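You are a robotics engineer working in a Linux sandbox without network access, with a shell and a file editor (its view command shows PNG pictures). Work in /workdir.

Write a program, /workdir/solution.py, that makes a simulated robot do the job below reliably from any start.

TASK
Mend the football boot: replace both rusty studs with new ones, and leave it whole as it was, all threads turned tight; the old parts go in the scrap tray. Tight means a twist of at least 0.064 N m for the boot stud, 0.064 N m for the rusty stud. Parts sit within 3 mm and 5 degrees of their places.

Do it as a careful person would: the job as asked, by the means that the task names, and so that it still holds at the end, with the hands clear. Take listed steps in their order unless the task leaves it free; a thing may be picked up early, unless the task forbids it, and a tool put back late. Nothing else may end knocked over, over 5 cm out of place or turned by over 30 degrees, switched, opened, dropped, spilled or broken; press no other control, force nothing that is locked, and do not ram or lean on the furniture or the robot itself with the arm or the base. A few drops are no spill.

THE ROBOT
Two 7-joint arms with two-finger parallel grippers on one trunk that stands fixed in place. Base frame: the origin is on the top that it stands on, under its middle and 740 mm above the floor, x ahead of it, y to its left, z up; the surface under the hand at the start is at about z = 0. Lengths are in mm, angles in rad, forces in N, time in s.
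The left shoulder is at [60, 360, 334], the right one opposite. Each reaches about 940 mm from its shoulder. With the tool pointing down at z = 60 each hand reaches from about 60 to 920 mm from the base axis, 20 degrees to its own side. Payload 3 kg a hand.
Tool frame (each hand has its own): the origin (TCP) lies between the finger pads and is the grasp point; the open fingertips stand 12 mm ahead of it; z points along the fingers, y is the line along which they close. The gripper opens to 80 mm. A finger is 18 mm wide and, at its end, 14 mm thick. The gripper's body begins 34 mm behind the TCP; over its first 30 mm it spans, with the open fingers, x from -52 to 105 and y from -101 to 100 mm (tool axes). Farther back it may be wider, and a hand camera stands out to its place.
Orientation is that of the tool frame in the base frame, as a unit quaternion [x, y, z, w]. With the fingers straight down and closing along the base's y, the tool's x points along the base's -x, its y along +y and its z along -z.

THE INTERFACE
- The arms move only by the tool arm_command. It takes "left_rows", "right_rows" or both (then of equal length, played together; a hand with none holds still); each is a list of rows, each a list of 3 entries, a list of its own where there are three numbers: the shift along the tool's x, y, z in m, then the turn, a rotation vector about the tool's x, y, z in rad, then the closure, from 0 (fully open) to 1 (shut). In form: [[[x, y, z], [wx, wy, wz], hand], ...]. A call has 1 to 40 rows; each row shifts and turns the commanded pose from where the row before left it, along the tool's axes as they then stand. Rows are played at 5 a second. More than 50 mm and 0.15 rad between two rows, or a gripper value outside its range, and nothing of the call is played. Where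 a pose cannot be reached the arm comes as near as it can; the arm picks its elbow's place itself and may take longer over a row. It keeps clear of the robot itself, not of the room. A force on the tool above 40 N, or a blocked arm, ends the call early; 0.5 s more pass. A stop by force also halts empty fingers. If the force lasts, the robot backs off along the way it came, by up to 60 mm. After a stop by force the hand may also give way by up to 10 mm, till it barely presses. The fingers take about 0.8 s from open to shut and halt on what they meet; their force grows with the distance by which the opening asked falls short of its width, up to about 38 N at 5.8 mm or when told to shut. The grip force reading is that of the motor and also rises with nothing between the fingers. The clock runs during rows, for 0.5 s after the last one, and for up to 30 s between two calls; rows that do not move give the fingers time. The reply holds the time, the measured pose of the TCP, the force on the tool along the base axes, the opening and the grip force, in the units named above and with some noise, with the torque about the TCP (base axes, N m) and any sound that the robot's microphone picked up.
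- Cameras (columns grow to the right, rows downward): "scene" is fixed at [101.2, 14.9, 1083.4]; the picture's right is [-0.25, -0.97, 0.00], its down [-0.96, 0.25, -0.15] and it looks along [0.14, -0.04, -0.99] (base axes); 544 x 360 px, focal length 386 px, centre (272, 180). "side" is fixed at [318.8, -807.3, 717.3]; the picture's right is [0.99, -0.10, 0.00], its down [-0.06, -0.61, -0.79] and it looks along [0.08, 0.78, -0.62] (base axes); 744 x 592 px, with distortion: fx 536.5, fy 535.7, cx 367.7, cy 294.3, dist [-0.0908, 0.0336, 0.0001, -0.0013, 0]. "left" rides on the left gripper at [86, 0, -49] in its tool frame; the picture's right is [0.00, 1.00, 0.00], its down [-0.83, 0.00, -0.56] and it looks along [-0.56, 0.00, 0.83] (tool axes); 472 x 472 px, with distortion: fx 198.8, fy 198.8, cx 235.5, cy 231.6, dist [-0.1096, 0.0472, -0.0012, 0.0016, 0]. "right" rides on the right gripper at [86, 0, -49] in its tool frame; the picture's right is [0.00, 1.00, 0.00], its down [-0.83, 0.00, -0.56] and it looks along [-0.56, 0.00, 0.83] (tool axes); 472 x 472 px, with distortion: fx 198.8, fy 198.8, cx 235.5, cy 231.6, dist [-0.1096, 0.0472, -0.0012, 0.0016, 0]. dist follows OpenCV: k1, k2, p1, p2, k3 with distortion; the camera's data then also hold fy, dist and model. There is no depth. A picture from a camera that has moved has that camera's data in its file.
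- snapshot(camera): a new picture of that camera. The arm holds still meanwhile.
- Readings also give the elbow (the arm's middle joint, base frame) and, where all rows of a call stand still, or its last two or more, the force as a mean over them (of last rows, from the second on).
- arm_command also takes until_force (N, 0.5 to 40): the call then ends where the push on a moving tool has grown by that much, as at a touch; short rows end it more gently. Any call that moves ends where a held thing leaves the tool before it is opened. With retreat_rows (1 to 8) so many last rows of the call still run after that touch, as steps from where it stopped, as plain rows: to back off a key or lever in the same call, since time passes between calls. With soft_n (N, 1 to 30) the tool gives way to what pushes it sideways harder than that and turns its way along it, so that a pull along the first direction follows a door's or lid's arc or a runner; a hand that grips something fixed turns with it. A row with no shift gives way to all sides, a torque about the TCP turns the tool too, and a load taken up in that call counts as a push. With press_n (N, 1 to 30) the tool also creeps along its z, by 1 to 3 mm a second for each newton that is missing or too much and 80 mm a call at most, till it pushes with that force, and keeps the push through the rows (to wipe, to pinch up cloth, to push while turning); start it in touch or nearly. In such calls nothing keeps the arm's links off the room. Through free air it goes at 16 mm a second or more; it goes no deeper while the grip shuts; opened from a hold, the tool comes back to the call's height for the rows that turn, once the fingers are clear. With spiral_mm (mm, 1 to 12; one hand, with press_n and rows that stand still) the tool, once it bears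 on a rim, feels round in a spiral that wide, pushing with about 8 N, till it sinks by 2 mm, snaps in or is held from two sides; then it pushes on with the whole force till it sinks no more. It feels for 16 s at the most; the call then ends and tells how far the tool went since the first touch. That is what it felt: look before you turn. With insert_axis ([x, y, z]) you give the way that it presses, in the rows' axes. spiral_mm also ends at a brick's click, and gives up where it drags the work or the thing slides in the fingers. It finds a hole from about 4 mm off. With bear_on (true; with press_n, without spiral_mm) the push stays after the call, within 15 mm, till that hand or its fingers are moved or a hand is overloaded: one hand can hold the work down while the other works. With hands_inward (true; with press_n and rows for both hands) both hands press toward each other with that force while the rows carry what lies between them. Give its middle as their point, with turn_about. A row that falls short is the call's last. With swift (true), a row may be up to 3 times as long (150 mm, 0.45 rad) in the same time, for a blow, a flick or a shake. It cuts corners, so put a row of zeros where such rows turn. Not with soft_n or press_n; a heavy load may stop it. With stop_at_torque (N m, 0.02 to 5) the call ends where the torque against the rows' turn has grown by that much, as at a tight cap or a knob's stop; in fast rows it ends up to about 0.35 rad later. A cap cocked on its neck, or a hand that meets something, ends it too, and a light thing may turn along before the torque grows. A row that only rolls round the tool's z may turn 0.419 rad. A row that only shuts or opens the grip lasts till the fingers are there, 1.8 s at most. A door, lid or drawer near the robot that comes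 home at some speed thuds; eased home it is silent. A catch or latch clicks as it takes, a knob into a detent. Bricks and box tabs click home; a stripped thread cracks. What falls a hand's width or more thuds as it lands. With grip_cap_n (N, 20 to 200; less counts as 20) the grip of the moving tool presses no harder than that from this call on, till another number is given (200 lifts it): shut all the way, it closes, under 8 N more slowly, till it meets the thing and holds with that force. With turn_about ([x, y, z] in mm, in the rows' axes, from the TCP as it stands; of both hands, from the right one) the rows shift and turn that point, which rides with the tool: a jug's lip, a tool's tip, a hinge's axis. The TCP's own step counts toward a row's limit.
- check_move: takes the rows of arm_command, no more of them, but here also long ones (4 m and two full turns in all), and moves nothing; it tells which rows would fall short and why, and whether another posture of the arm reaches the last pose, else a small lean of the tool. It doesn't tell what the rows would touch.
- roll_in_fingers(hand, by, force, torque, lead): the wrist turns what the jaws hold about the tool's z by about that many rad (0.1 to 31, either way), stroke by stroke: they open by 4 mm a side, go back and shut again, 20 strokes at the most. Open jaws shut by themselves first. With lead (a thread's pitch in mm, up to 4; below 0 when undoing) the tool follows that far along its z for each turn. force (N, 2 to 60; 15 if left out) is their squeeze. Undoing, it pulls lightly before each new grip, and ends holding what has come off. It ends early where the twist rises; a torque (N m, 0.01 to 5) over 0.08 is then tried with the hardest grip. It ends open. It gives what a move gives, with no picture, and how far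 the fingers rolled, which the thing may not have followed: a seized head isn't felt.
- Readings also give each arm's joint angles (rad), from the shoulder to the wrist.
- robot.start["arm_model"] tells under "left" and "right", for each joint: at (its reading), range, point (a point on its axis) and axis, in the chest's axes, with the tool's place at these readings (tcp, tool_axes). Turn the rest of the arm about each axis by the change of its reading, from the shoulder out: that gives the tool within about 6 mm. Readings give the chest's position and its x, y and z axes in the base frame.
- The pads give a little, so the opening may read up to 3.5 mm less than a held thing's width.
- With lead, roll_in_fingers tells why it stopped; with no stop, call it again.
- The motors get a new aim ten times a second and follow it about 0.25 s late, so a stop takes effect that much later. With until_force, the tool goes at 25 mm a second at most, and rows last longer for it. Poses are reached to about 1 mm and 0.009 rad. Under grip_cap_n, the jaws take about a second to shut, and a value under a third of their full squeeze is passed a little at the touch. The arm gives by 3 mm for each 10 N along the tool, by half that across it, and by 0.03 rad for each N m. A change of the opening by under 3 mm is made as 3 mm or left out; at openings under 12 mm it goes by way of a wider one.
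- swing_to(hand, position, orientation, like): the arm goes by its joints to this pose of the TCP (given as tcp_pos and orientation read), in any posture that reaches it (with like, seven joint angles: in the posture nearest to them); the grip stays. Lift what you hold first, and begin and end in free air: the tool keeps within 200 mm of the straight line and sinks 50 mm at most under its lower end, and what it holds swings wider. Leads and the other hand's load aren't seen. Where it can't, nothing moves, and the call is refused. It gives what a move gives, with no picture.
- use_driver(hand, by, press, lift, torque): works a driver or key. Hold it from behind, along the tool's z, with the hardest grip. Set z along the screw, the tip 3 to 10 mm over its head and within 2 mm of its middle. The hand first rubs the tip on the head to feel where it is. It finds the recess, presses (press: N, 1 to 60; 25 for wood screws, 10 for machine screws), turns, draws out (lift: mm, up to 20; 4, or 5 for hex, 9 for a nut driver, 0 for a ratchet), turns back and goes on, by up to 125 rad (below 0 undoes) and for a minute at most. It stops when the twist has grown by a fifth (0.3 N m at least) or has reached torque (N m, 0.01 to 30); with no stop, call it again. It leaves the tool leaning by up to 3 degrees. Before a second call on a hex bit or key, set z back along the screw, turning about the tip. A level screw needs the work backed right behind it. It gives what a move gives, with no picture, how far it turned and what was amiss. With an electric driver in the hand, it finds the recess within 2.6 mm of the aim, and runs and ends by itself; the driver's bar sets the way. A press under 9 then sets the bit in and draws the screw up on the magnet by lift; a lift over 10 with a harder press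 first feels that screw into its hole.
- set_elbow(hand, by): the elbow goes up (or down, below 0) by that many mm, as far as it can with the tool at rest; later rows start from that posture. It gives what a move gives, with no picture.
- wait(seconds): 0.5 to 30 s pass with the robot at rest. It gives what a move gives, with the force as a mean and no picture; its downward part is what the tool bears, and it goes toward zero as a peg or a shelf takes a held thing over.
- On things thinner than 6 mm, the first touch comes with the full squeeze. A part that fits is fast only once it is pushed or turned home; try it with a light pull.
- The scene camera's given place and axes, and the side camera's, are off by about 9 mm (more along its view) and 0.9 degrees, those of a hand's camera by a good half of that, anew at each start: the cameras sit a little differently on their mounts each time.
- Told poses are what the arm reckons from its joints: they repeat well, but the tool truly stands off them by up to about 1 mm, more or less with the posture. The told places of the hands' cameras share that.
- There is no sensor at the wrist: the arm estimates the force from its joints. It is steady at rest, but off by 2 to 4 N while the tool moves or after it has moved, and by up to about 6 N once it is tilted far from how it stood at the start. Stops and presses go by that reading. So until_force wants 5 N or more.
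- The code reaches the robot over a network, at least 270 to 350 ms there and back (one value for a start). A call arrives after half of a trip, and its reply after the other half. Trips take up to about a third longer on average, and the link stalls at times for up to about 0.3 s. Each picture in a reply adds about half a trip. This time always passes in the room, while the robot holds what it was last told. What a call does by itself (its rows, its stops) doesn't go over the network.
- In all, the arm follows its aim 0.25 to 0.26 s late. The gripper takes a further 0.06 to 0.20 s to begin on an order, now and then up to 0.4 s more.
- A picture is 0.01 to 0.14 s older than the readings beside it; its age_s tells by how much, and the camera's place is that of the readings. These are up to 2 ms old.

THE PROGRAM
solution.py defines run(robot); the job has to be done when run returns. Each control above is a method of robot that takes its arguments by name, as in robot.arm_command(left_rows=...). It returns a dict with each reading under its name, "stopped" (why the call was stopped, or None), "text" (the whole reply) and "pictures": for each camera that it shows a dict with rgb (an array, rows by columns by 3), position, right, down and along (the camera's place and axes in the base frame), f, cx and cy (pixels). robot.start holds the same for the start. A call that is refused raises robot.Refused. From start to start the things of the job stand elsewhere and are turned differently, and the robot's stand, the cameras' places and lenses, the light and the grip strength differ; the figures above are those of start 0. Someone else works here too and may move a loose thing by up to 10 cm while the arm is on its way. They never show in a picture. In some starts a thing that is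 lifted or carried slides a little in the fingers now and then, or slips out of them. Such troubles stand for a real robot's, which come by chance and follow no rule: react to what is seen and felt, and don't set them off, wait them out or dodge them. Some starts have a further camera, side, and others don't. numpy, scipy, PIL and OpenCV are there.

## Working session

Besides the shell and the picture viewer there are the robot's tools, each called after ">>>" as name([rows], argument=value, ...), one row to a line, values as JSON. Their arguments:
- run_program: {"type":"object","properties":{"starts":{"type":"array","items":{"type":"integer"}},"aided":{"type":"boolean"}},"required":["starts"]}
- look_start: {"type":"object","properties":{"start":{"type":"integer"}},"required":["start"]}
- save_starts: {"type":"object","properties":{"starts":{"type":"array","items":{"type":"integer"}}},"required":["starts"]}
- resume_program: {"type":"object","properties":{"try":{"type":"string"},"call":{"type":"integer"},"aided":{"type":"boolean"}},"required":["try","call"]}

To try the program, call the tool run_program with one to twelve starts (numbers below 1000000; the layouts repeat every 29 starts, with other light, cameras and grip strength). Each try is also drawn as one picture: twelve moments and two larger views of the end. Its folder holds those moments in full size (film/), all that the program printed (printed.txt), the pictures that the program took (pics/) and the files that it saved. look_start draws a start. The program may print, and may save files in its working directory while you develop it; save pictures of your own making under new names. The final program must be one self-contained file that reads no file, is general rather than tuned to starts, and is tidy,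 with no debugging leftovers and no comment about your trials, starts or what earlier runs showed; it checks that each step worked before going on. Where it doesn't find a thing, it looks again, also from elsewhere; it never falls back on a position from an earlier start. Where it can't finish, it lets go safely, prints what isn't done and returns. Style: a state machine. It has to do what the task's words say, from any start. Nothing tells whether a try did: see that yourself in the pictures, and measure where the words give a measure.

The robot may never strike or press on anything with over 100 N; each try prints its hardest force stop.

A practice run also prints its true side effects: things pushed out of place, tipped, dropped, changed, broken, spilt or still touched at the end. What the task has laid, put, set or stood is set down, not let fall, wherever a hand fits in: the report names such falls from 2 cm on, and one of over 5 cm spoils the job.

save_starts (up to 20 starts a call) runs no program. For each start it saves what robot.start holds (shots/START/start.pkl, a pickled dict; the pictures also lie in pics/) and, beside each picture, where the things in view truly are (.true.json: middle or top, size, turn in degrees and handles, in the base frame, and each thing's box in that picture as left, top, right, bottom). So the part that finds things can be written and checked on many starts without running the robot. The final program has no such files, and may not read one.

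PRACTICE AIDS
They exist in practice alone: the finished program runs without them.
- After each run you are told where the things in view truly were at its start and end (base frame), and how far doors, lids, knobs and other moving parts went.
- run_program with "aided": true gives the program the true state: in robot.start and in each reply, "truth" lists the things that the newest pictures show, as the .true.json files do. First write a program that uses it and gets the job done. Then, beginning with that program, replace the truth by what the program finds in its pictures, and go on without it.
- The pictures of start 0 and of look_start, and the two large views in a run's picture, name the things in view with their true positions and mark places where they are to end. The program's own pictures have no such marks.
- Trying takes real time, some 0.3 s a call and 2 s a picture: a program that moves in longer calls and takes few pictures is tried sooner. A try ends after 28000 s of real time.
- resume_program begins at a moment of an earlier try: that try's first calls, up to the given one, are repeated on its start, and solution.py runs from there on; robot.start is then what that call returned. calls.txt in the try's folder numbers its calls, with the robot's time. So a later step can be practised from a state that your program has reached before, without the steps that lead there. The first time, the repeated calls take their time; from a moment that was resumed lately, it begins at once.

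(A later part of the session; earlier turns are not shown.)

```bash
cd /workdir && cat src/a_head.py src/b_arm.py src/c_plan.py
```

```text
"""Mend a football boot: the rusty studs go into the scrap tray, new ones are screwed in.

Lengths are in mm, angles in rad unless a name says degrees, all in the base frame.
A pose is a pair (position, 3 x 3 matrix whose columns are the axes).
"""
from dataclasses import dataclass, field
from itertools import product

import cv2
import numpy as np
from scipy import ndimage, optimize
from scipy.sparse import csgraph
from scipy.spatial.transform import Rotation

HANDS = ("right", "left")
UP = np.array([0.0, 0.0, 1.0])
STILL = ((0, 0, 0), (0, 0, 0))


class Trouble(Exception):
    """A step did not work out."""


class NoWay(Trouble):
    """No hand can get to a place."""


# ---------------------------------------------------------------- geometry

def norm(v):
    return np.linalg.norm(v, axis=-1)


def unit(v):
    v = np.asarray(v, float)
    return v / norm(v)[..., None]


def heading(angle):
    return np.array([np.cos(angle), np.sin(angle), 0.0])


def bearing(v):
    return np.arctan2(v[1], v[0])


def turn(axis, angle):
    """Rotation matrices about the x (0), y (1) or z (2) axis."""
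    i, j = (axis + 1) % 3, (axis + 2) % 3
    m = np.zeros(np.shape(angle) + (3, 3))
    m[..., axis, axis] = 1
    m[..., i, i] = m[..., j, j] = np.cos(angle)
    m[..., j, i] = np.sin(angle)
    m[..., i, j] = -np.sin(angle)
    return m


def tool_axes(yaw, tilt_deg=0.0, lean_deg=0.0):
    """Fingers down with the camera toward yaw; a tilt lifts the camera, a lean lifts a finger."""
    return turn(2, yaw) @ turn(0, np.radians(lean_deg)) @ turn(1, -np.radians(tilt_deg)) @ np.diag([1.0, -1.0, -1.0])


def grid(*ranges):
    return np.array(list(product(*ranges)), float)


# ---------------------------------------------------------------- the arms
# The left arm is the mirror image of the right one, with the same joint readings.

MIRROR = {"right": np.array([1.0, 1.0, 1.0]), "left": np.array([1.0, -1.0, 1.0])}
SHOULDER = np.array([60.0, -360.0, 334.0])
TO_ELBOW, TO_WRIST, TO_TCP = np.array([[82.5, 0, 316], [-82.5, 0, 384], [-88, 0, 207]])
JOINT_LOW = np.array([-2.862, -1.727, -2.862, 0.105, -2.862, -0.575, -3.647])
JOINT_HIGH = np.array([2.862, 1.727, 2.862, 3.036, 2.862, 3.124, 2.076])
# Resting postures, high over the bench; they differ in where the bulges of the shoulder point.
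PARKED = np.array([(a, -0.3, -a, 1.65, 0.0, 1.6, -0.78) for a in (0.0, -0.75, 0.75, 1.5)]
                  + [(0.0, -0.5, 0.0, 1.75, 0.0, 1.9, -0.78)])

# Balls that cover the links: link, centre in the link's frame, radius.
LINK_BALLS = np.array([
    (0, 0, -80, 0, 58), (0, 0, -30, 0, 60), (0, 0, -10, -60, 60), (0, 0, 0, -110, 60), (0, 0, 0, -170, 58),
    (1, 0, 30, 0, 60), (1, 0, 80, 0, 58), (1, 0, 20, 60, 62), (1, 0, 0, 115, 62), (1, 0, 0, 170, 60),
    (2, 0, 0, 216, 60), (2, 25, 15, 265, 58), (2, 80, 65, 316, 56), (2, 80, 20, 316, 56),
    (3, 0, -20, 0, 56), (3, 0, -65, 0, 56), (3, -55, -15, 50, 58), (3, -80, 0, 100, 60),
    (4, 0, 0, -225, 60), (4, 0, 45, -180, 52), (4, 0, 75, -140, 38), (4, 0, 85, -100, 38),
    (4, 0, 90, -55, 42), (4, 0, 80, 0, 52), (4, 0, 50, 0, 55),
    (5, 0, 0, 0, 56), (5, -45, 0, -5, 55), (5, -88, 0, -35, 50), (5, -88, 0, 12, 48)], float)
COLUMN, FOREARM, MOVING, OUTER = slice(0, 10), slice(16, 22), slice(7, None), slice(10, None)


def other_hand(hand):
    return HANDS[1 - HANDS.index(hand)]


def link_frames(q):
    """Origins and axes of the right arm's seven links; the last one is the tool."""
    q = np.asarray(q, float)
    pos, rot = np.broadcast_to(SHOULDER, q.shape[:-1] + (3,)), np.eye(3)
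    origins, axes = [], []
    for j, step in enumerate((None, None, None, TO_ELBOW, TO_WRIST, None, TO_TCP)):
        if step is not None:
            pos = pos + rot @ step
        rot = rot @ turn(1 if j % 2 else 2, q[..., j])
        origins.append(pos)
        axes.append(rot)
    return np.stack(origins, -2), np.stack(axes, -3)


def mirrored(hand, pos, rot):
    m = MIRROR[hand]
    return pos * m, rot * m[:, None] * m


def tool_pose(hand, q):
    origins, axes = link_frames(q)
    return mirrored(hand, origins[..., 6, :], axes[..., 6, :, :])


def link_balls(hand, q):
    origins, axes = link_frames(q)
    link = LINK_BALLS[:, 0].astype(int)
    centres = origins[..., link, :] + np.einsum("...nij,nj->...ni", axes[..., link, :, :], LINK_BALLS[:, 1:4])
    return centres * MIRROR[hand]


def postures(hand, pos, rot, count=48):
    """All joint angles that give this tool pose, for a range of angles of the last joint."""
    pos, rot = mirrored(hand, pos, rot)
    q7 = np.linspace(JOINT_LOW[6], JOINT_HIGH[6], count)
    rot6 = rot @ turn(2, -q7)
    span = pos - rot6 @ TO_TCP - SHOULDER
    a, b = norm(TO_ELBOW), norm(TO_WRIST)
    found = []
    with np.errstate(invalid="ignore"):
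        q4 = np.arccos((norm(span) ** 2 - a * a - b * b) / (2 * a * b)) + np.arccos(TO_ELBOW @ TO_WRIST / (a * b))
        span4 = turn(1, -q4) @ TO_ELBOW + TO_WRIST
        span6 = np.einsum("nji,nj->ni", rot6, span)
        for wrist, shoulder in product((1, -1), repeat=2):
            q6 = np.arctan2(-span6[:, 0], span6[:, 2]) + wrist * np.arccos(span4[:, 2] / norm(span6[:, ::2]))
            span5 = np.einsum("nij,nj->ni", turn(1, q6), span6) * np.sign(span4[:, :1])
            q5 = np.arctan2(-span5[:, 1], span5[:, 0])
            rot3 = rot6 @ turn(1, -q6) @ turn(2, -q5) @ turn(1, -q4)
            q1 = np.arctan2(shoulder * rot3[:, 1, 2], shoulder * rot3[:, 0, 2])
            q2 = shoulder * np.arccos(np.clip(rot3[:, 2, 2], -1, 1))
            q3 = np.arctan2(shoulder * rot3[:, 2, 1], -shoulder * rot3[:, 2, 0])
            found.append(np.stack([q1, q2, q3, q4, q5, (q6 + 1.5) % (2 * np.pi) - 1.5, q7], -1))
    q = np.concatenate(found)
    return q[joint_room(q) > 0]


def joint_room(q):
    return np.minimum(q - JOINT_LOW, JOINT_HIGH - q).min(-1)


def follow(hand, q, pos, rot):
    """The postures that the postures q pass into when the tool moves to a pose near by, and the miss."""
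    pos, rot = mirrored(hand, pos, rot)
    for _ in range(4):
        origins, axes = link_frames(q)
        hinge = np.stack([axes[:, j, :, 1 if j % 2 else 2] for j in range(7)], 1)
        jacobian = np.concatenate([np.cross(hinge, origins[:, 6:] - origins), 300 * hinge], 2)
        twist = Rotation.from_matrix(rot @ axes[:, 6].transpose(0, 2, 1)).as_rotvec()
        miss = np.concatenate([pos - origins[:, 6], 300 * twist], 1)
        normal = jacobian.transpose(0, 2, 1) @ jacobian + 25 * np.eye(6)
        q = q + (jacobian @ np.linalg.solve(normal, miss[..., None]))[..., 0]
    return q, norm(miss)


def balls(points, radius):
    return np.column_stack([points, np.full(len(points), float(radius))])


# Balls (x, y, z, radius) that cover the shut fingers and the rest of the hand, in the tool frame.
FINGER_BALLS = np.vstack([
    balls(grid((-8, 0, 8), (-13, -7, -1, 1, 7, 13), (11, 2, -6)), 1),
    *[balls(grid((-4, 4), (-y, y), (z,)), 7) for y, z in ((11, -12), (16, -21), (20, -30))]])
HAND_BALLS = np.vstack([
    balls(grid((-10, 10), np.linspace(-90, 90, 11), (-46,)), 12),
    balls([(side * (14 - abs(y) / 15), y, z) for side, y, z in grid((-1, 1), np.linspace(-88, 88, 9), (-68, -97))], 16),
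    balls(grid((-46,), (-13, 0, 13), (-52, -65, -78)), 6.5),
    balls(np.array([(x, y, z) for y in (-9, 9) for x, z in ((82, -65), (94, -55), (106, -69), (93, -79))]), 5),
    [(93, 0, -67, 14), (65, 0, -80, 8), (45, 0, -88, 8), (0, 0, -130, 46), (0, 0, -165, 46),
     (0, -62, -138, 32), (0, 70, -118, 12), (0, 96, -112, 14)]])


# ---------------------------------------------------------------- obstacles

@dataclass
class Prism:
    """A box whose edges along its own z axis are rounded."""
    centre: np.ndarray
    half: tuple
    radius: float = 0.0
    axes: np.ndarray = field(default_factory=lambda: np.eye(3))

    def distance(self, points):
        d = np.abs((points - self.centre) @ self.axes) - self.half
        x, y, z = d[..., 0] + self.radius, d[..., 1] + self.radius, d[..., 2]
        side = np.hypot(np.maximum(x, 0), np.maximum(y, 0)) + np.minimum(np.maximum(x, y), 0) - self.radius
        return np.hypot(np.maximum(side, 0), np.maximum(z, 0)) + np.minimum(np.maximum(side, z), 0)


def prism(xs, ys, zs, radius=0.0, at=(0, 0, 0), axes=np.eye(3)):
    """The prism between these limits, in a frame with origin at and these axes."""
    limits = np.array([xs, ys, zs], float)
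    return Prism(at + axes @ limits.mean(1), tuple(np.diff(limits)[:, 0] / 2), radius, axes)


def post(at, radius, top):
    return prism((-radius, radius), (-radius, radius), (0, top), radius, at=np.array([at[0], at[1], 0]))


ROBOT_FIXED = [
    post((0, 0), 50, 48), post((0, 0), 38, 95), prism((-100, 64), (-21, 21), (95, 101), 4),
    prism((-21, 21), (-20, 20), (0, 1000), 15, at=np.array([-10, 0, 104]), axes=turn(1, -0.18)),
    *[part for y in (-360, 360) for part in (
        prism((-75, 128), (y - 68, y + 68), (0, 70), 60), prism((-75, 120), (y - 60, y + 60), (0, 145), 58),
        prism((-95, 135), (y - 97, y + 97), (0, 22), 45))]]
# The robot by itself keeps well away from the feet of its arms.
KEPT_CLEAR = ROBOT_FIXED + [post(SHOULDER * MIRROR[hand], *size) for hand in HANDS for size in ((97, 135), (84, 165))]


class Room:
    """What one arm has to keep clear of: the bench, prisms, the other arm and itself."""
    NEEDED = {"fingers": 1.0, "hand": 3.0, "arm": 14.0, "robot": 10.0}

    def __init__(self, hand, prisms, other_q):
        self.hand, self.prisms, self.other_q = hand, prisms, other_q
        other = other_hand(hand)
        pos, rot = tool_pose(other, other_q)
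        tool = np.array([(0, y, -60, 55) for y in (-60, 0, 60)] + [(0, y, 0, 35) for y in (-35, 35)]
                        + [(85, 0, -67, 30), (0, 0, -140, 70)], float)
        self.other = np.vstack([np.column_stack([link_balls(other, other_q), LINK_BALLS[:, 4]]),
                                np.column_stack([pos + tool[:, :3] @ rot.T, tool[:, 3]])])

    @staticmethod
    def _gap(prisms, centres, radii, far=60.0):
        middle = centres.mean(-2)
        extent = (norm(centres - middle[:, None]) + radii).max(-1)
        gap = np.full(len(centres), far)
        for p in prisms:
            near = p.distance(middle) - extent < far
            if near.any():
                gap[near] = np.minimum(gap[near], (p.distance(centres[near]) - radii).min(-1))
        return gap

    @staticmethod
    def _ball_gap(centres, radii, others, other_radii):
        square = ((centres ** 2).sum(-1)[..., None] + (others ** 2).sum(-1)[..., None, :]
                  - 2 * centres @ others.swapaxes(-1, -2))
        return (np.sqrt(np.maximum(square, 0)) - radii[:, None] - other_radii).min((-1, -2))

    def _placed(self, shape, pos, rot, opening=0.0):
        spread = np.reshape(opening, (-1, 1, 1)) / 2 * np.sign(shape[:, :3]) * [0, 1, 0]
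        return pos[:, None] + ((shape[:, :3] + spread) * MIRROR[self.hand]) @ rot.swapaxes(-1, -2), shape[:, 3]

    def _part_room(self, part, centres, radii):
        robot = np.minimum(self._gap(KEPT_CLEAR, centres, radii),
                           self._ball_gap(centres, radii, self.other[:, :3], self.other[:, 3]))
        return np.minimum(self._gap(self.prisms, centres, radii) - self.NEEDED[part], robot - self.NEEDED["robot"])

    def tool_room(self, pos, rot, opening):
        """Clearance beyond what is needed, for many tool poses. The bench top counts only where it is too near."""
        room = np.full(len(pos), np.inf)
        for part, shape, spread in (("fingers", FINGER_BALLS, opening), ("hand", HAND_BALLS, 0.0)):
            centres, radii = self._placed(shape, pos, rot, spread)
            above = (centres[..., 2] - radii).min(-1) - self.NEEDED[part]
            room = np.minimum.reduce([room, np.where(above < 0, above, np.inf), self._part_room(part, centres, radii)])
        return room

    def goal_room(self, goals, roll=0.0):
        pos, rot, opening = (np.array([getattr(goal, name) for goal in goals]) for name in ("pos", "rot", "opening"))
        return np.concatenate([self.tool_room(pos[some], rot[some] @ turn(2, roll), opening[some])
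                               for some in np.array_split(np.arange(len(goals)), len(goals) // 200 + 1)])

    def arm_room(self, q):
        """Clearance of the links beyond what is needed, for many postures."""
        links, radii = link_balls(self.hand, q), LINK_BALLS[:, 4]
        hand, hand_radii = self._placed(HAND_BALLS, *tool_pose(self.hand, q))
        own = np.minimum.reduce([
            self._ball_gap(hand, hand_radii, links[:, COLUMN], radii[COLUMN]),
            self._ball_gap(links[:, -8:], radii[-8:], links[:, COLUMN], radii[COLUMN]),
            self._ball_gap(hand[:, :-5], hand_radii[:-5], links[:, FOREARM], radii[FOREARM])])
        above = (links[:, MOVING, 2] - radii[MOVING]).min(-1) - self.NEEDED["arm"]
        return np.minimum.reduce([own - self.NEEDED["robot"], above,
                                  self._part_room("arm", links[:, MOVING], radii[MOVING])])

    def air(self, q, opening):
        """How freely these postures may be passed through at speed."""
        pos, rot = tool_pose(self.hand, q)
        hand, radii = self._placed(np.vstack([FINGER_BALLS, HAND_BALLS]), pos, rot)
        above = (hand[..., 2] - radii).min(-1) - 15
        return np.minimum.reduce([self.tool_room(pos, rot, opening), above, self.arm_room(q) + 12])


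# ---------------------------------------------------------------- planning

FREE_AIR = 20.0
STEP = 12.0
STEPS = STEP * unit([d for d in grid((-1, 0, 1), (-1, 0, 1), (0, 1, 2)) if d.any() and tuple(d) != (0, 0, 2)])


@dataclass
class Goal:
    """A tool pose to work at. The tool leaves it straight along one of the ways out, and goes on slowly
    for the standoff at least. Sweep is how far the work there rolls the hand."""
    pos: np.ndarray
    rot: np.ndarray
    cost: float = 0.0
    opening: float = 30.0
    ways_out: tuple = (UP,)
    standoff: float = 48.0
    sweep: float = 0.0
    note: object = None


@dataclass
class Approach:
    """A path of tool poses from free air to a goal, and the posture in which to begin it."""
    room: Room
    goal: Goal
    path: list
    q: np.ndarray
    cost: float


def shortage(room, wanted):
    """A cost that grows as the room shrinks, and is infinite where there is none."""
    return np.where(room < 0, np.inf, 3 * np.clip(1 - room / wanted, 0, None) ** 2)


def strain(room, q):
    return shortage(room.arm_room(q), 35) + 1.3 * shortage(joint_room(q) - 0.05, 0.3)


def escape(room, goal, q, breadth=6):
    """Steps from the goal into free air by the roomiest way; None if there is none."""
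    ways = [(0.0, 0.0, [(goal.pos, goal.rot)], q, way_out) for way_out in goal.ways_out]
    for count in range(28):
        options = []
        for spent, worst, path, q, last in ways:
            pos, rot = path[-1]
            gone = norm(pos - goal.pos)
            if gone > goal.standoff - 1 and room.air(q[None], goal.opening)[0] > FREE_AIR + max(22 - count, 3):
                return Approach(room, goal, path[::-1], q, worst + 0.02 * count)
            moves = [(STEP * last, rot, 0.0)]
            if count > 1:
                moves += [(STEP * last, turn(axis, angle) @ rot, 0.12) for axis in range(3) for angle in (-0.07, 0.07)]
                moves += [(step, rot, 0.2 * (1 - step @ last / STEP)) for step in STEPS]
            options += [(spent + effort + 0.5 * (1 - step[2] / STEP), worst, path, q, step, pos + step, turned)
                        for step, turned, effort in moves if norm(pos + step - goal.pos) > gone + 3]
        if not options:
            break
        spent, worst, paths, qs, steps, places, rots = zip(*options)
        qs, miss = follow(room.hand, np.array(qs), np.array(places), np.array(rots))
        cost = shortage(room.tool_room(np.array(places), np.array(rots), goal.opening), 20) + strain(room, qs)
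        cost[miss > 1] = np.inf
        ways = []
        for i in np.argsort(cost + spent):
            if np.isfinite(cost[i]) and len(ways) < breadth and all(np.abs(qs[i] - way[3]).max() > 0.02 for way in ways):
                ways.append((spent[i] + cost[i], max(worst[i], cost[i]), paths[i] + [(places[i], rots[i])], qs[i],
                             unit(steps[i])))
    return None


def over_sweep(cost_at, sweep):
    """The worst cost while the hand rolls to both sides. It can make do with the inner half of the sweep."""
    shares = np.linspace(-1, 1, 9) if sweep else [0.0]
    return np.max([np.minimum(cost_at(share * sweep), np.inf if abs(share) <= 0.5 else 4.5) for share in shares], 0)


def footholds(room, goals, q_now, count):
    """The most promising goals that this arm can stand at, as (least cost, own cost, goal, posture)."""
    tight = over_sweep(lambda roll: shortage(room.goal_room(goals, roll), 20), goals[0].sweep)
    found = []
    for i in np.argsort(tight + [goal.cost for goal in goals])[:600]:
        if len(found) >= count or not np.isfinite(tight[i]):
            break
        q = postures(room.hand, goals[i].pos, goals[i].rot)
        q = q[joint_room(q) > 0.06]
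        if len(q):
            own = goals[i].cost + 0.25 * np.abs(q[:, 2]) + 0.4 * q[:, 4] ** 2 + 0.1 * np.abs(q - q_now).max(-1)
            least = own + tight[i] + over_sweep(lambda roll: strain(room, q + roll * np.eye(7)[6]), goals[i].sweep)
            best = least.argmin()
            if np.isfinite(least[best]):
                found.append((least[best], own[best], goals[i], q[best]))
    return found


def approaches(rooms, goals, q_now, count=3):
    """The best few ways to any of the goals; rooms holds (room, extra cost), q_now each hand's posture."""
    holds = [(least + extra, own + extra, room, goal, q) for room, extra in rooms
             for least, own, goal, q in footholds(room, goals, q_now[room.hand], 40)]
    found = []
    for tried, (least, own, room, goal, q) in enumerate(sorted(holds, key=lambda hold: hold[0])):
        if tried > 40 or len(found) >= count and (least > found[0].cost - 0.3 or tried > 12):
            break
        approach = escape(room, goal, q)
        if approach and route(room, q_now[room.hand], approach.q, goal.opening):
            approach.cost = max(least, approach.cost + own)
            found = sorted(found + [approach], key=lambda a: a.cost)
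    return found


def rests(hand, prisms):
    """The resting postures that have room, or else the one that has most."""
    air = Room(hand, prisms, PARKED[0]).air(PARKED, 30.0)
    return PARKED[air >= min(air.max(), FREE_AIR + 10)]


def ways_to(goals, prisms, hands, q_now):
    """Approaches in the order in which to try them; hands tells what using each hand costs extra.
    The idle arm rests in whichever posture leaves most room."""
    if not goals:
        return []
    rooms = [[Room(hand, prisms, q) for q in rests(other_hand(hand), prisms)] for hand in hands]
    found = approaches([(each[0], hands[each[0].hand]) for each in rooms], goals, q_now)
    if not found or found[0].cost > 4:
        found += approaches([(room, hands[room.hand] + 0.3) for each in rooms for room in each[1:]], goals, q_now)
    return sorted(found, key=lambda approach: approach.cost)


def route(room, q_from, q_to, opening):
    """Postures to pass through, joined by straight lines of the joints in free air; None if there are none."""
    def line(a, b):
        return np.linspace(a, b, int(np.abs(b - a).max() / 0.06) + 3)

    def advance(a, b):
        """How far the line from a to b runs in free air."""
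        q = line(a, b)
        free = room.air(q, opening) >= np.minimum(FREE_AIR, leeway + 30 * np.abs(q - q_from).max(-1))
        return b if free.all() else q[max(free.argmin() - 2, 0)]

    def grow(tree, aim):
        path = min(tree, key=lambda path: norm(path[-1] - aim))
        end = advance(path[-1], aim)
        if norm(end - path[-1]) > 0.05:
            tree.append(path + [end])
        return path + [end]

    def detour():
        """Grows trees of paths from both ends, toward random postures and toward each other, till they meet."""
        random, trees = np.random.default_rng(0), ([[q_from]], [[q_to]])
        for count in range(200):
            shares = random.dirichlet((0.5, 0.5, 0.4), 7)
            aim = (shares * np.array([q_from, q_to, PARKED[0]]).T).sum(-1) + random.normal(0, 0.1 + count / 400, 7)
            path = grow(trees[count % 2], aim.clip(JOINT_LOW + 0.12, JOINT_HIGH - 0.12))
            other = grow(trees[1 - count % 2], path[-1])
            if other[-1] is path[-1]:
                return (path + other[-2::-1])[::1 - count % 2 * 2]
        return None

    def shortened(path):
        for far in range(len(path) - 1, 0, -1):
            if far == 1 or advance(path[0], path[far]) is path[far]:
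                return [path[far]] + shortened(path[far:])
        return []

    def split(a, b):
        """Pieces so short that the tool stays near the straight line in each."""
        pos = tool_pose(room.hand, line(a, b))[0]
        bulge = norm(pos - np.linspace(pos[0], pos[-1], len(pos))).max()
        if bulge < 90 and pos[:, 2].min() > min(pos[0, 2], pos[-1, 2]) - 25:
            return [b]
        return split(a, (a + b) / 2) + split((a + b) / 2, b)

    leeway = room.air(q_from[None], opening)[0] - 3
    vias = [q_to] if advance(q_from, q_to) is q_to else shortened(detour() or [])
    return [q for a, b in zip([q_from] + vias, vias) for q in split(a, b)] or None
```

```bash
cd /workdir && cat src/i_job.py src/z_run.py
```

```text
# ---------------------------------------------------------------- the job

MOST_STEPS, MOST_TROUBLES, MOST_SEARCHES = 150, 20, 6
RUSTY_COUNT = 2
GOOD_MATCH = 0.6
PITCH, TIGHT = 0.8, 0.17                    # mm in a turn, N m
FULL_TURNS = 28.0                           # rad that a stud turns at least before it is home
GRIP_HEIGHT, TRAVEL = 14.5, 4.3             # the TCP over the seat of a tight stud; how much higher a loose one stands
OVERLOOKS = [((340, 260, 420), (170, 100, 420), (450, 60, 420)),
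             ((280, 440, 420), (130, 190, 400), (320, 10, 440), (520, 330, 440))]
UNEXPLORED = [prism((170, 2000), (-2000, 2000), (0, LEAFLET_Z))] + wall_prisms(-330, 760, -700, 700)


class Job:
    """The state machine. Each state is a method that does a step, checks it and returns the next state."""

    def __init__(self, robot):
        self.robot, self.body, self.mounts = robot, Body(robot), {}
        self.boot = self.tray = self.block = None
        self.surroundings, self.seats = [], []
        self.loose, self.searches = [], 0                     # the studs seen from close by
        self.spots = {True: [], False: []}                    # where rusty and new ones seem to be, seen from afar
        self.doubted = False                                  # whether the last pick was put off for another look
        self.scrap, self.written_off = [], 0                  # rusty studs in the tray, and not to be found
        self.hand = self.held = None                          # the held stud is given in the tool frame
        self.seat = self.door = None                          # the seat worked on, and the one to hand on from

    # ------------------------------------------------------------ what is where

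    def fixed(self, slack=0.0):
        return boot_prisms(self.boot, slack) + self.surroundings

    def prisms(self, *without, slack=0.0):
        if not self.boot:
            return UNEXPLORED
        return self.fixed(slack) + tray_prisms(self.tray) + [
            thing.prism() for thing in self.seats + self.loose if thing not in without]

    def seats_with(self, stud):
        return [seat for seat in self.seats if seat.stud == stud]

    def astray(self):
        """How many rusty studs are neither on the boot nor in the tray."""
        return max(RUSTY_COUNT - len(self.seats_with("rusty")) - len(self.scrap) - self.written_off, 0)

    def in_tray(self, point):
        return tray_floor(self.tray).distance(point * [1, 1, 0]) < 0

    def floor_at(self, point):
        """The height of what a loose thing at this place lies on."""
        low = np.array([point[0], point[1], 1.0])
        bases = [(boot_prisms(self.boot)[-1], PLATE_Z), (tray_floor(self.tray), TRAY_FLOOR_Z)]
        bases += [(block_prisms(self.block)[0], BLOCK_Z)] if self.block else []
        return max([top for base, top in bases if base.distance(low) < 0], default=0.0)

    def look(self, hand):
        picture = self.robot.snapshot(camera=hand)["pictures"][hand]
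        view = View(picture, hand, self.body.pose(hand), self.body.width(hand), {h: self.body.q(h) for h in HANDS})
        view.remount(self.mounts.get(hand, np.zeros(4)))
        return view

    def go_near(self, goals, without=(), hands=HANDS, short=0):
        self.body.withdraw()
        return self.body.go_near(self.body.plan(goals, self.prisms(*without), hands), short)

    def look_at(self, target, distances, hands=HANDS):
        hand, _ = self.go_near(looks_at(target, self.prisms() + ROBOT_FIXED, distances), hands=hands)
        return self.look(hand)

    def look_round(self, places):
        """Pictures from high over the bench, each hand taking its own side."""
        views = []
        for hand, place in product(HANDS, places):
            try:
                self.go_near(overlooks(*place * MIRROR[other_hand(hand)]), hands=[hand])
            except NoWay:
                continue
            views.append(self.look(hand))
        return views

    def look_into_tray(self, hands=HANDS):
        """Finds the tray again, and the rusty studs in it."""
        for distances in ((240, 300, 360), (420, 360), (200, 260)):
            view = self.look_at(self.tray.pos + TRAY_RIM_Z * UP, distances, hands)
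            tray, score = find_tray([view])
            if score > 0.35:
                moved, self.tray = norm(tray.pos - self.tray.pos) > 25, tray
                if score > 0.45 and not moved:
                    self.scrap = rust_in(view, tray)
                    return
        raise Trouble("the scrap tray is not to be seen")

    def note_spots(self, views):
        hiding = [p for p in self.prisms(*self.loose) if p.centre[2] > BLOCK_Z / 2]
        self.spots = {rusty: [spot for spot in stud_spots(views, rusty, hiding, self.floor_at)
                              if not (rusty and self.in_tray(spot))] for rusty in self.spots}

    def move_seat(self, seat, place):
        """Takes a better measure of a seat's place, which tells of its neighbours' and the boot's as well."""
        shift = (place - seat.pos) * [1, 1, 0]
        for other in [other for other in self.seats if norm(other.pos - seat.pos) < 100]:
            other.pos = other.pos + shift
        places, middle = np.array([other.pos for other in self.seats]) * [1, 1, 0], SEATS.mean(0)
        self.boot = Place(places.mean(0), bearing((SEATS[:, 0] - middle[0]) @ places))
        self.boot.pos = self.boot.point(*-middle)

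    # ------------------------------------------------------------ the states

    def survey(self):
        """Finds the boot, the tray and all that is in the way."""
        views = []
        for places in OVERLOOKS:
            views += self.look_round(places)
            for hand in HANDS:
                own = [view for view in views if view.hand == hand]
                if own:
                    self.mounts[hand], _ = find_mount(own[:3])
            for view in views:
                view.remount(self.mounts[view.hand])
            (boot, boot_score), (tray, tray_score) = find_boot(views), find_tray(views)
            places = [boot.point(x, y, SEAT_Z) for x, y in SEATS]
            rust = [rust_on(views, place) for place in places]
            least = sorted(rust)[-RUSTY_COUNT]
            if boot_score > 0.35 and tray_score > 0.35 and least > 0.4:
                break
        else:
            raise Trouble("the boot with its rusty studs and the scrap tray are not to be seen")
        (block, block_score), (leaflet, leaflet_score) = find_block(views), find_leaflet(views)
        self.boot, self.tray, self.block = boot, tray, block if block_score > 0.5 else None
        self.surroundings = (wall_prisms(*find_bench(views)) + (block_prisms(block) if self.block else [])
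                             + (leaflet_prisms(leaflet) if leaflet_score > 0.5 else []))
        self.seats = [Seat(place, "rusty" if share >= least else "good") for place, share in zip(places, rust)]
        self.note_spots(views)
        return self.choose

    def choose(self):
        """Old studs out first, then new ones in. A new stud is stood in the seat that is easiest to get at,
        and handed on from there as long as another seat is empty."""
        missing, standing = self.seats_with("missing"), self.seats_with("standing")
        if self.astray():
            return self.pick
        if self.seats_with("rusty"):
            self.seat = self.seats_with("rusty")[0]
            return self.unscrew
        if standing:
            self.seat = standing[0]
            return self.unscrew if missing and self.seat is self.door else self.tighten
        return self.pick if missing else self.check

    def unscrew(self):
        """Takes the stud out of a seat, with the hand that can best carry it on."""
        seat, body = self.seat, self.body
        rusty = seat.stud == "rusty"
        held = Stud(np.array([0, 0, 12.0]), tool_axes(0), rusty)
        target = (self.seats_with("missing") + [seat])[0]
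        goals = tray_poses(held, self.tray, self.scrap) if rusty else top_grasps(target.pos, 20)
        onward = {hand: min([12.0] + [way.cost for way in body.plan(goals, self.prisms(target), [hand])])
                  for hand in HANDS}
        height, was = GRIP_HEIGHT + (0 if rusty else 1.5), seat.pos
        hand, goal = self.go_near(top_grasps(seat.pos, height), [seat], onward, short=2)
        if rusty and not self.centre_on(hand, seat):
            seat.stud = "missing"
            return self.search
        self.close_in(hand, seat.pos - was)
        for _ in range(6):
            if "come off" in self.turn_stud(hand, seat, by=-25, lead=-PITCH / 2):
                body.grip(hand, 0)
                if body.rise(hand):
                    break
                body.grip(hand, goal.opening)
            body.move_to(hand, seat.pos + (height + 0.5) * UP)
        else:
            raise Trouble("the stud does not come off")
        self.hand, self.held, seat.stud = hand, held, "missing"
        body.back_out(hand)
        return self.discard if rusty else self.insert

    def centre_on(self, hand, seat):
        """Measures a seat's place by its rusty stud; tells whether that is there. A hand camera judges best
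        across the fingers, so it looks from two sides."""
        pos, rot = self.body.pose(hand)
        middle, views = seat.pos + MIDDLE * UP, []
        for roll in (-0.8, 0.8):
            self.body.glide(hand, [(pos, rot @ turn(2, roll))], BRISK)
            views.append(self.look(hand))
        self.body.glide(hand, [(pos, rot)], BRISK)
        fits = [Patch(view, middle, "brown").fit(upright, middle, (0, 0.5)) for view in views]
        if min(match for _, match in fits) < GOOD_MATCH:
            if rust_on(views, seat.pos) > 0.3:
                raise Trouble("the rusty stud is not to be made out")
            return False
        across = np.array([unit(np.cross(stud.middle - view.pos, UP)) for (stud, _), view in zip(fits, views)])
        offsets = [line @ (stud.pos - seat.pos) for line, (stud, _) in zip(across, fits)]
        self.move_seat(seat, seat.pos + np.append(np.linalg.solve(across[:, :2], offsets), 0))
        return True

    def close_in(self, hand, shift, within=2.5):
        """Goes the last steps of an approach, which put the open fingers round a stud."""
        if not self.body.feel_along(hand, self.body.amend(hand, shift), GENTLE, 8, within):
            raise Trouble("the fingers do not get round the stud")

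    def turn_stud(self, hand, seat, **options):
        """Rolls the stud in a seat. In a long roll the hand settles on the seat's axis."""
        stopped = self.body.roll(hand, **options) or ""
        rolled = self.body.readings["fingers rolled"]
        if self.body.width(hand) < EMPTY:
            seat.stud = "rusty" if seat.stud == "rusty" else "missing"
            raise Trouble("there is no stud between the fingers")
        seat.turned += rolled
        if abs(rolled) > 10 and not stopped:
            seat.felt.append(self.body.pose(hand)[0])
            self.move_seat(seat, np.mean(seat.felt, 0))
        return stopped

    def discard(self):
        """Sets the rusty stud down in the tray."""
        hand, body = self.hand, self.body
        for _ in range(4):
            try:
                _, goal = self.go_near(tray_poses(self.held, self.tray, self.scrap), hands=[hand], short=4)
            except NoWay:
                return self.set_down
            tray, score = find_tray([self.look(hand)])
            in_place = score > 0.3 and norm(tray.pos - self.tray.pos) < 18 and abs(np.sin(tray.yaw - self.tray.yaw)) < 0.3
            if in_place and self.lower(hand, goal, 14):
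                self.scrap.append(body.pose(hand)[0] * [1, 1, 0])
                self.let_go(goal.opening)
                return self.choose
            self.look_into_tray([hand])
        raise Trouble("the rusty stud cannot be set down in the tray")

    def lower(self, hand, goal, within):
        """Lowers what the hand holds till it touches; tells whether that is where it should be."""
        body = self.body
        if body.feel_along(hand, body.ahead(hand, body.way_back[hand][:0:-1]), GENTLE, 8):
            body.feel_along(hand, [(goal.pos - 8 * UP, goal.rot)], TOUCHING, 6)
        return norm(body.pose(hand)[0] - goal.pos) < within

    def let_go(self, opening):
        self.body.grip(self.hand, opening)
        self.held = None
        self.body.back_out(self.hand)

    def search(self):
        """Looks for loose studs again, each time from elsewhere."""
        self.loose = []
        if self.astray():
            self.look_into_tray()
        views = self.look_round(OVERLOOKS[self.searches % 2])
        self.searches += 1
        for x, y in ((-100, 0), (-90, 90), (70, 90), (70, -90), (-90, -90)) if self.searches > 1 else ():
            try:
                views.append(self.look_at(self.boot.point(x, y), (260, 320)))
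            except NoWay:
                continue
        tray, score = find_tray(views)
        if score > 0.35 and norm(tray.pos - self.tray.pos) > 15:
            self.tray = tray
        self.note_spots(views)
        return self.choose

    def inspect(self, spot, rusty):
        """Looks at a place from close by and notes the loose studs round it."""
        view = self.look_at(spot, (140, 180, 230, 290))
        near = [speck for speck in specks(view, rusty, self.floor_at) if norm(speck - spot) < 130]
        self.loose = [stud for stud in self.loose if norm(stud.middle - spot) > 18]
        for point in [spot] + near:
            if all(norm(point - stud.middle) > 15 for stud in self.loose) and in_sight(view, point, self.fixed(), 0):
                stud, match = fit_loose(view, point, self.floor_at(point))
                if match > GOOD_MATCH and not (stud.rusty and self.in_tray(point)):
                    self.loose.append(stud)
        for spots in self.spots.values():
            spots[:] = [other for other in spots if all(norm(other - stud.middle) > 18 for stud in self.loose)]

    def wanted_studs(self):
        rusty = self.astray() > 0
        needed = self.astray() or len(self.seats_with("missing"))
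        while self.spots[rusty] and sum(stud.rusty == rusty for stud in self.loose) < needed:
            try:
                self.inspect(self.spots[rusty].pop(0), rusty)
            except NoWay:
                continue
        return [stud for stud in self.loose if stud.rusty == rusty]

    def grasps(self, studs):
        """Approaches to loose studs: to fit one at once or, where that is not easy, to fetch it.
        If there is no other way, the hand feels its way down close along the boot."""
        self.body.withdraw()
        found = []
        for stud in studs:
            if not stud.rusty and abs(stud.axis[2]) < 0.5:
                found += self.body.plan(noted(fitting_grasps(stud), (stud, True)), self.prisms(stud))
        for slack in (0.0, 4.0, 5.5) if all(approach.cost > 3.5 for approach in found) else ():
            for stud in studs:
                prisms = self.prisms(stud, slack=slack)
                goals = [goal for hand in HANDS for goal in fetching_grasps(stud, Room(hand, prisms, PARKED[0]))]
                found += self.body.plan(noted(goals, (stud, False)), prisms, dict.fromkeys(HANDS, 2.0))
            if found:
                break
        return sorted(found, key=lambda approach: approach.cost)

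    def pick(self):
        """Takes up a loose stud."""
        body, studs = self.body, self.wanted_studs()
        try:
            hand, goal = body.go_near(self.grasps(studs), short=2)
        except NoWay:
            return self.search if self.searches < MOST_SEARCHES else self.give_up
        stud, fitting = goal.note
        view, shift = self.look(hand), np.zeros(3)
        if in_sight(view, stud.middle, self.fixed(), 0):
            again, match = fit_loose(view, stud.middle, self.floor_at(stud.middle))
            if match > 0.5 and norm(again.middle - stud.middle) < 6:
                shift = goal.rot[:, 1] * (goal.rot[:, 1] @ (again.middle - stud.middle))
            elif not self.doubted:
                self.doubted = True
                self.inspect(stud.middle, stud.rusty)
                return self.choose
        self.doubted = False
        self.loose.remove(stud)
        self.spots[stud.rusty].insert(0, stud.middle)
        self.close_in(hand, shift, 2.5 if fitting else 6.5)
        width = body.grip(hand, 0)
        self.hand, self.held = hand, stud.seen_from(*body.pose(hand))
        self.held.pos[1] = -MIDDLE * self.held.axis[1]
        body.back_out(hand)
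        self.spots[stud.rusty].pop(0)
        self.searches = 0
        if fitting and width < CORNERS + 0.5:
            return self.insert
        return self.discard if stud.rusty else self.set_down

    def give_up(self):
        """Goes on without a rusty stud that is not to be had. Without a new one the work ends."""
        if not self.astray():
            return None
        self.written_off, self.searches = self.written_off + self.astray(), 0
        return self.choose

    def set_down(self):
        """Lays the held stud on an open part of the bench, where it is easy to take up again."""
        hand, prisms = self.hand, self.prisms()
        spots = grid(np.arange(200, 561, 40), np.arange(-560, 561, 40), (0,))
        high = np.min([p.distance(spots + 60 * UP) for p in prisms + ROBOT_FIXED if p.centre[2] > 20], 0)
        low = np.min([p.distance(spots) for p in prisms], 0)
        merit = np.minimum(high, 190) + np.minimum(low, 100) - norm(spots - [330, 0, 0]) / 10
        goals = []
        for _ in range(4):
            spot = spots[merit.argmax()]
            merit[norm(spots - spot) < 120] = -np.inf
            trials = [goal for yaw in YAWS[::2] for goal in noted(fitting_grasps(lying(spot + FLATS / 2 * UP, yaw)), yaw)]
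            holds = [hold for h in HANDS for hold in footholds(Room(h, prisms, PARKED[0]), trials, PARKED[0], 12)]
            for yaw, tilt in product(YAWS, (-28, -FITTING_TILT, 0, 15, 30, 42)):
                rot = tool_axes(yaw, tilt)
                ease = [min([4.0] + [least for least, _, goal, _ in holds
                                     if np.cos(goal.note - bearing(rot @ self.held.axis) - off) > 0.95])
                        for off in (-0.5, 0, 0.5)]
                lowest = max(-(self.held.points() @ rot[2]).min(), TIP_AHEAD * -rot[2, 2] + FINGER_HALF * abs(rot[2, 0]))
                cost = np.mean(ease) + 5 * abs(rot[2] @ self.held.axis) + abs(tilt) / 100
                goals.append(Goal(spot + (lowest + FLOOR_GAP) * UP, rot, cost, 36.0))
        _, goal = self.go_near(goals, hands=[hand], short=2)
        if not self.lower(hand, goal, 22):
            raise Trouble("something is in the way of setting the stud down")
        self.spots[self.held.rusty].insert(0, goal.pos * [1, 1, 0] + FLATS / 2 * UP)
        self.let_go(goal.opening)
        return self.choose

    def insert(self):
        """Stands the held stud in an empty seat. One that has slid far in the fingers needs a new aim."""
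        hand, held = self.hand, self.held
        from_above = held.axis[2] < -0.7
        seats = [seat for seat in self.seats_with("missing") if not (from_above and seat is self.seat)] or [self.seat]
        for _ in range(3):
            goals = [goal for seat in seats for goal in noted(standing_poses(held, seat.pos), seat)]
            _, goal = self.go_near(goals, hands=[hand], short=2)
            slide, clearness = (0 * UP, 0) if from_above else slide_in_fingers(self.look(hand), held)
            if clearness > 0.25 and norm(slide) > 4.5:
                held.pos = held.pos + 0.9 * slide
                continue
            seat = goal.note
            seat.stud, seat.turned, self.door = "standing", 0.0, None if from_above else seat
            if self.lower(hand, goal, 6) and self.feel_in(hand, goal):
                self.let_go(goal.opening)
                return self.choose
            seat.stud = "missing"
        raise Trouble("the stud does not go into its seat")

    def feel_in(self, hand, goal):
        """Feels for the hole with the stud's thread; tells whether it has sunk in, or holds against a light pull.
        One that sinks far has gone over the seat's edge."""
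        body = self.body
        touched = body.pose(hand)[0]
        felt = body.play(hand, [STILL] * 3, press_n=6, spiral_mm=5, insert_axis=(-UP @ goal.rot).tolist()) or ""
        here = body.pose(hand)[0]
        body.amend(hand, (here - goal.pos) * [1, 1, 0])
        return "sank" in felt and here[2] > touched[2] - 4 or not body.move_to(hand, here + 8 * UP, TOUCHING, 6)

    def tighten(self):
        """Screws a standing stud home, till two rolls in a row end at the torque.
        One that jams on the way, or turns without end, is taken out again."""
        seat, body = self.seat, self.body

        def height():
            return GRIP_HEIGHT + max(TRAVEL - seat.turned * PITCH / (2 * np.pi), 0)

        hand, goal = self.go_near(top_grasps(seat.pos, height()), [seat], short=2)
        self.close_in(hand, np.zeros(3))
        firm = 0
        while firm < 2 and seat.turned < 3 * FULL_TURNS:
            before = seat.turned
            stopped = self.turn_stud(hand, seat, by=25, lead=PITCH, torque=TIGHT)
            firm = firm + 1 if "torque" in stopped else 0
            if not firm and seat.turned - before < 1:
                raise Trouble(f"the stud cannot be turned: {stopped}")
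            body.grip(hand, goal.opening)
            body.move_to(hand, seat.pos + height() * UP)
        body.back_out(hand)
        if firm < 2 or seat.turned < FULL_TURNS:
            return self.unscrew
        seat.stud = "good"
        return self.choose

    def check(self):
        """A last look: both rusty studs have to lie in the tray."""
        self.look_into_tray()
        return self.choose if self.astray() else None

    def recover(self):
        """After a trouble: gets the hands clear, and puts down what one of them still holds."""
        body = self.body
        if self.held and body.opening[self.hand] > 0:
            self.held = None
        for hand in HANDS:
            if 0 < body.opening[hand] < 24:
                body.grip(hand, 26)
        body.withdraw()
        if self.held:
            return self.discard if self.held.rusty else self.set_down
        return self.choose if self.seats else self.survey

    def leave(self):
        """Puts down what is still held, and takes both arms away."""
        body = self.body
        if self.held and body.opening[self.hand] == 0:
            try:
                self.set_down()
            except Trouble:
                pos, rot = body.pose(self.hand)
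                body.way_back[self.hand] = [(pos * [1, 1, 0], rot), (pos + 20 * UP, rot)]
                body.feel_along(self.hand, body.way_back[self.hand][:1], force=6)
                self.let_go(30)
        body.withdraw()
        for hand in HANDS:
            body.park(hand, self.prisms(), rests(hand, self.prisms())[0])

    def undone(self):
        if not self.seats:
            return ["the boot was not found, so no stud is replaced"]
        lacks = {"rusty": "a rusty stud is still on the boot", "missing": "a seat of the boot has no stud",
                 "standing": "a new stud is not tight"}
        lost = ["a rusty stud is not in the scrap tray"] * (self.astray() + self.written_off)
        return [lacks[seat.stud] for seat in self.seats if seat.stud != "good"] + lost


def noted(goals, note):
    for goal in goals:
        goal.note = note
    return goals


def run(robot):
    job = Job(robot)
    state, troubles = job.survey, 0
    for _ in range(MOST_STEPS):
        try:
            state = state()
        except (Trouble, robot.Refused) as trouble:
            print(f"{state.__name__}: {trouble}")
            state, troubles = job.recover, troubles + 1
        if state is None or troubles > MOST_TROUBLES:
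            break
    try:
        job.leave()
    except (Trouble, robot.Refused) as trouble:
        print(f"leave: {trouble}")
    for what in job.undone():
        print("Not done:", what)
```

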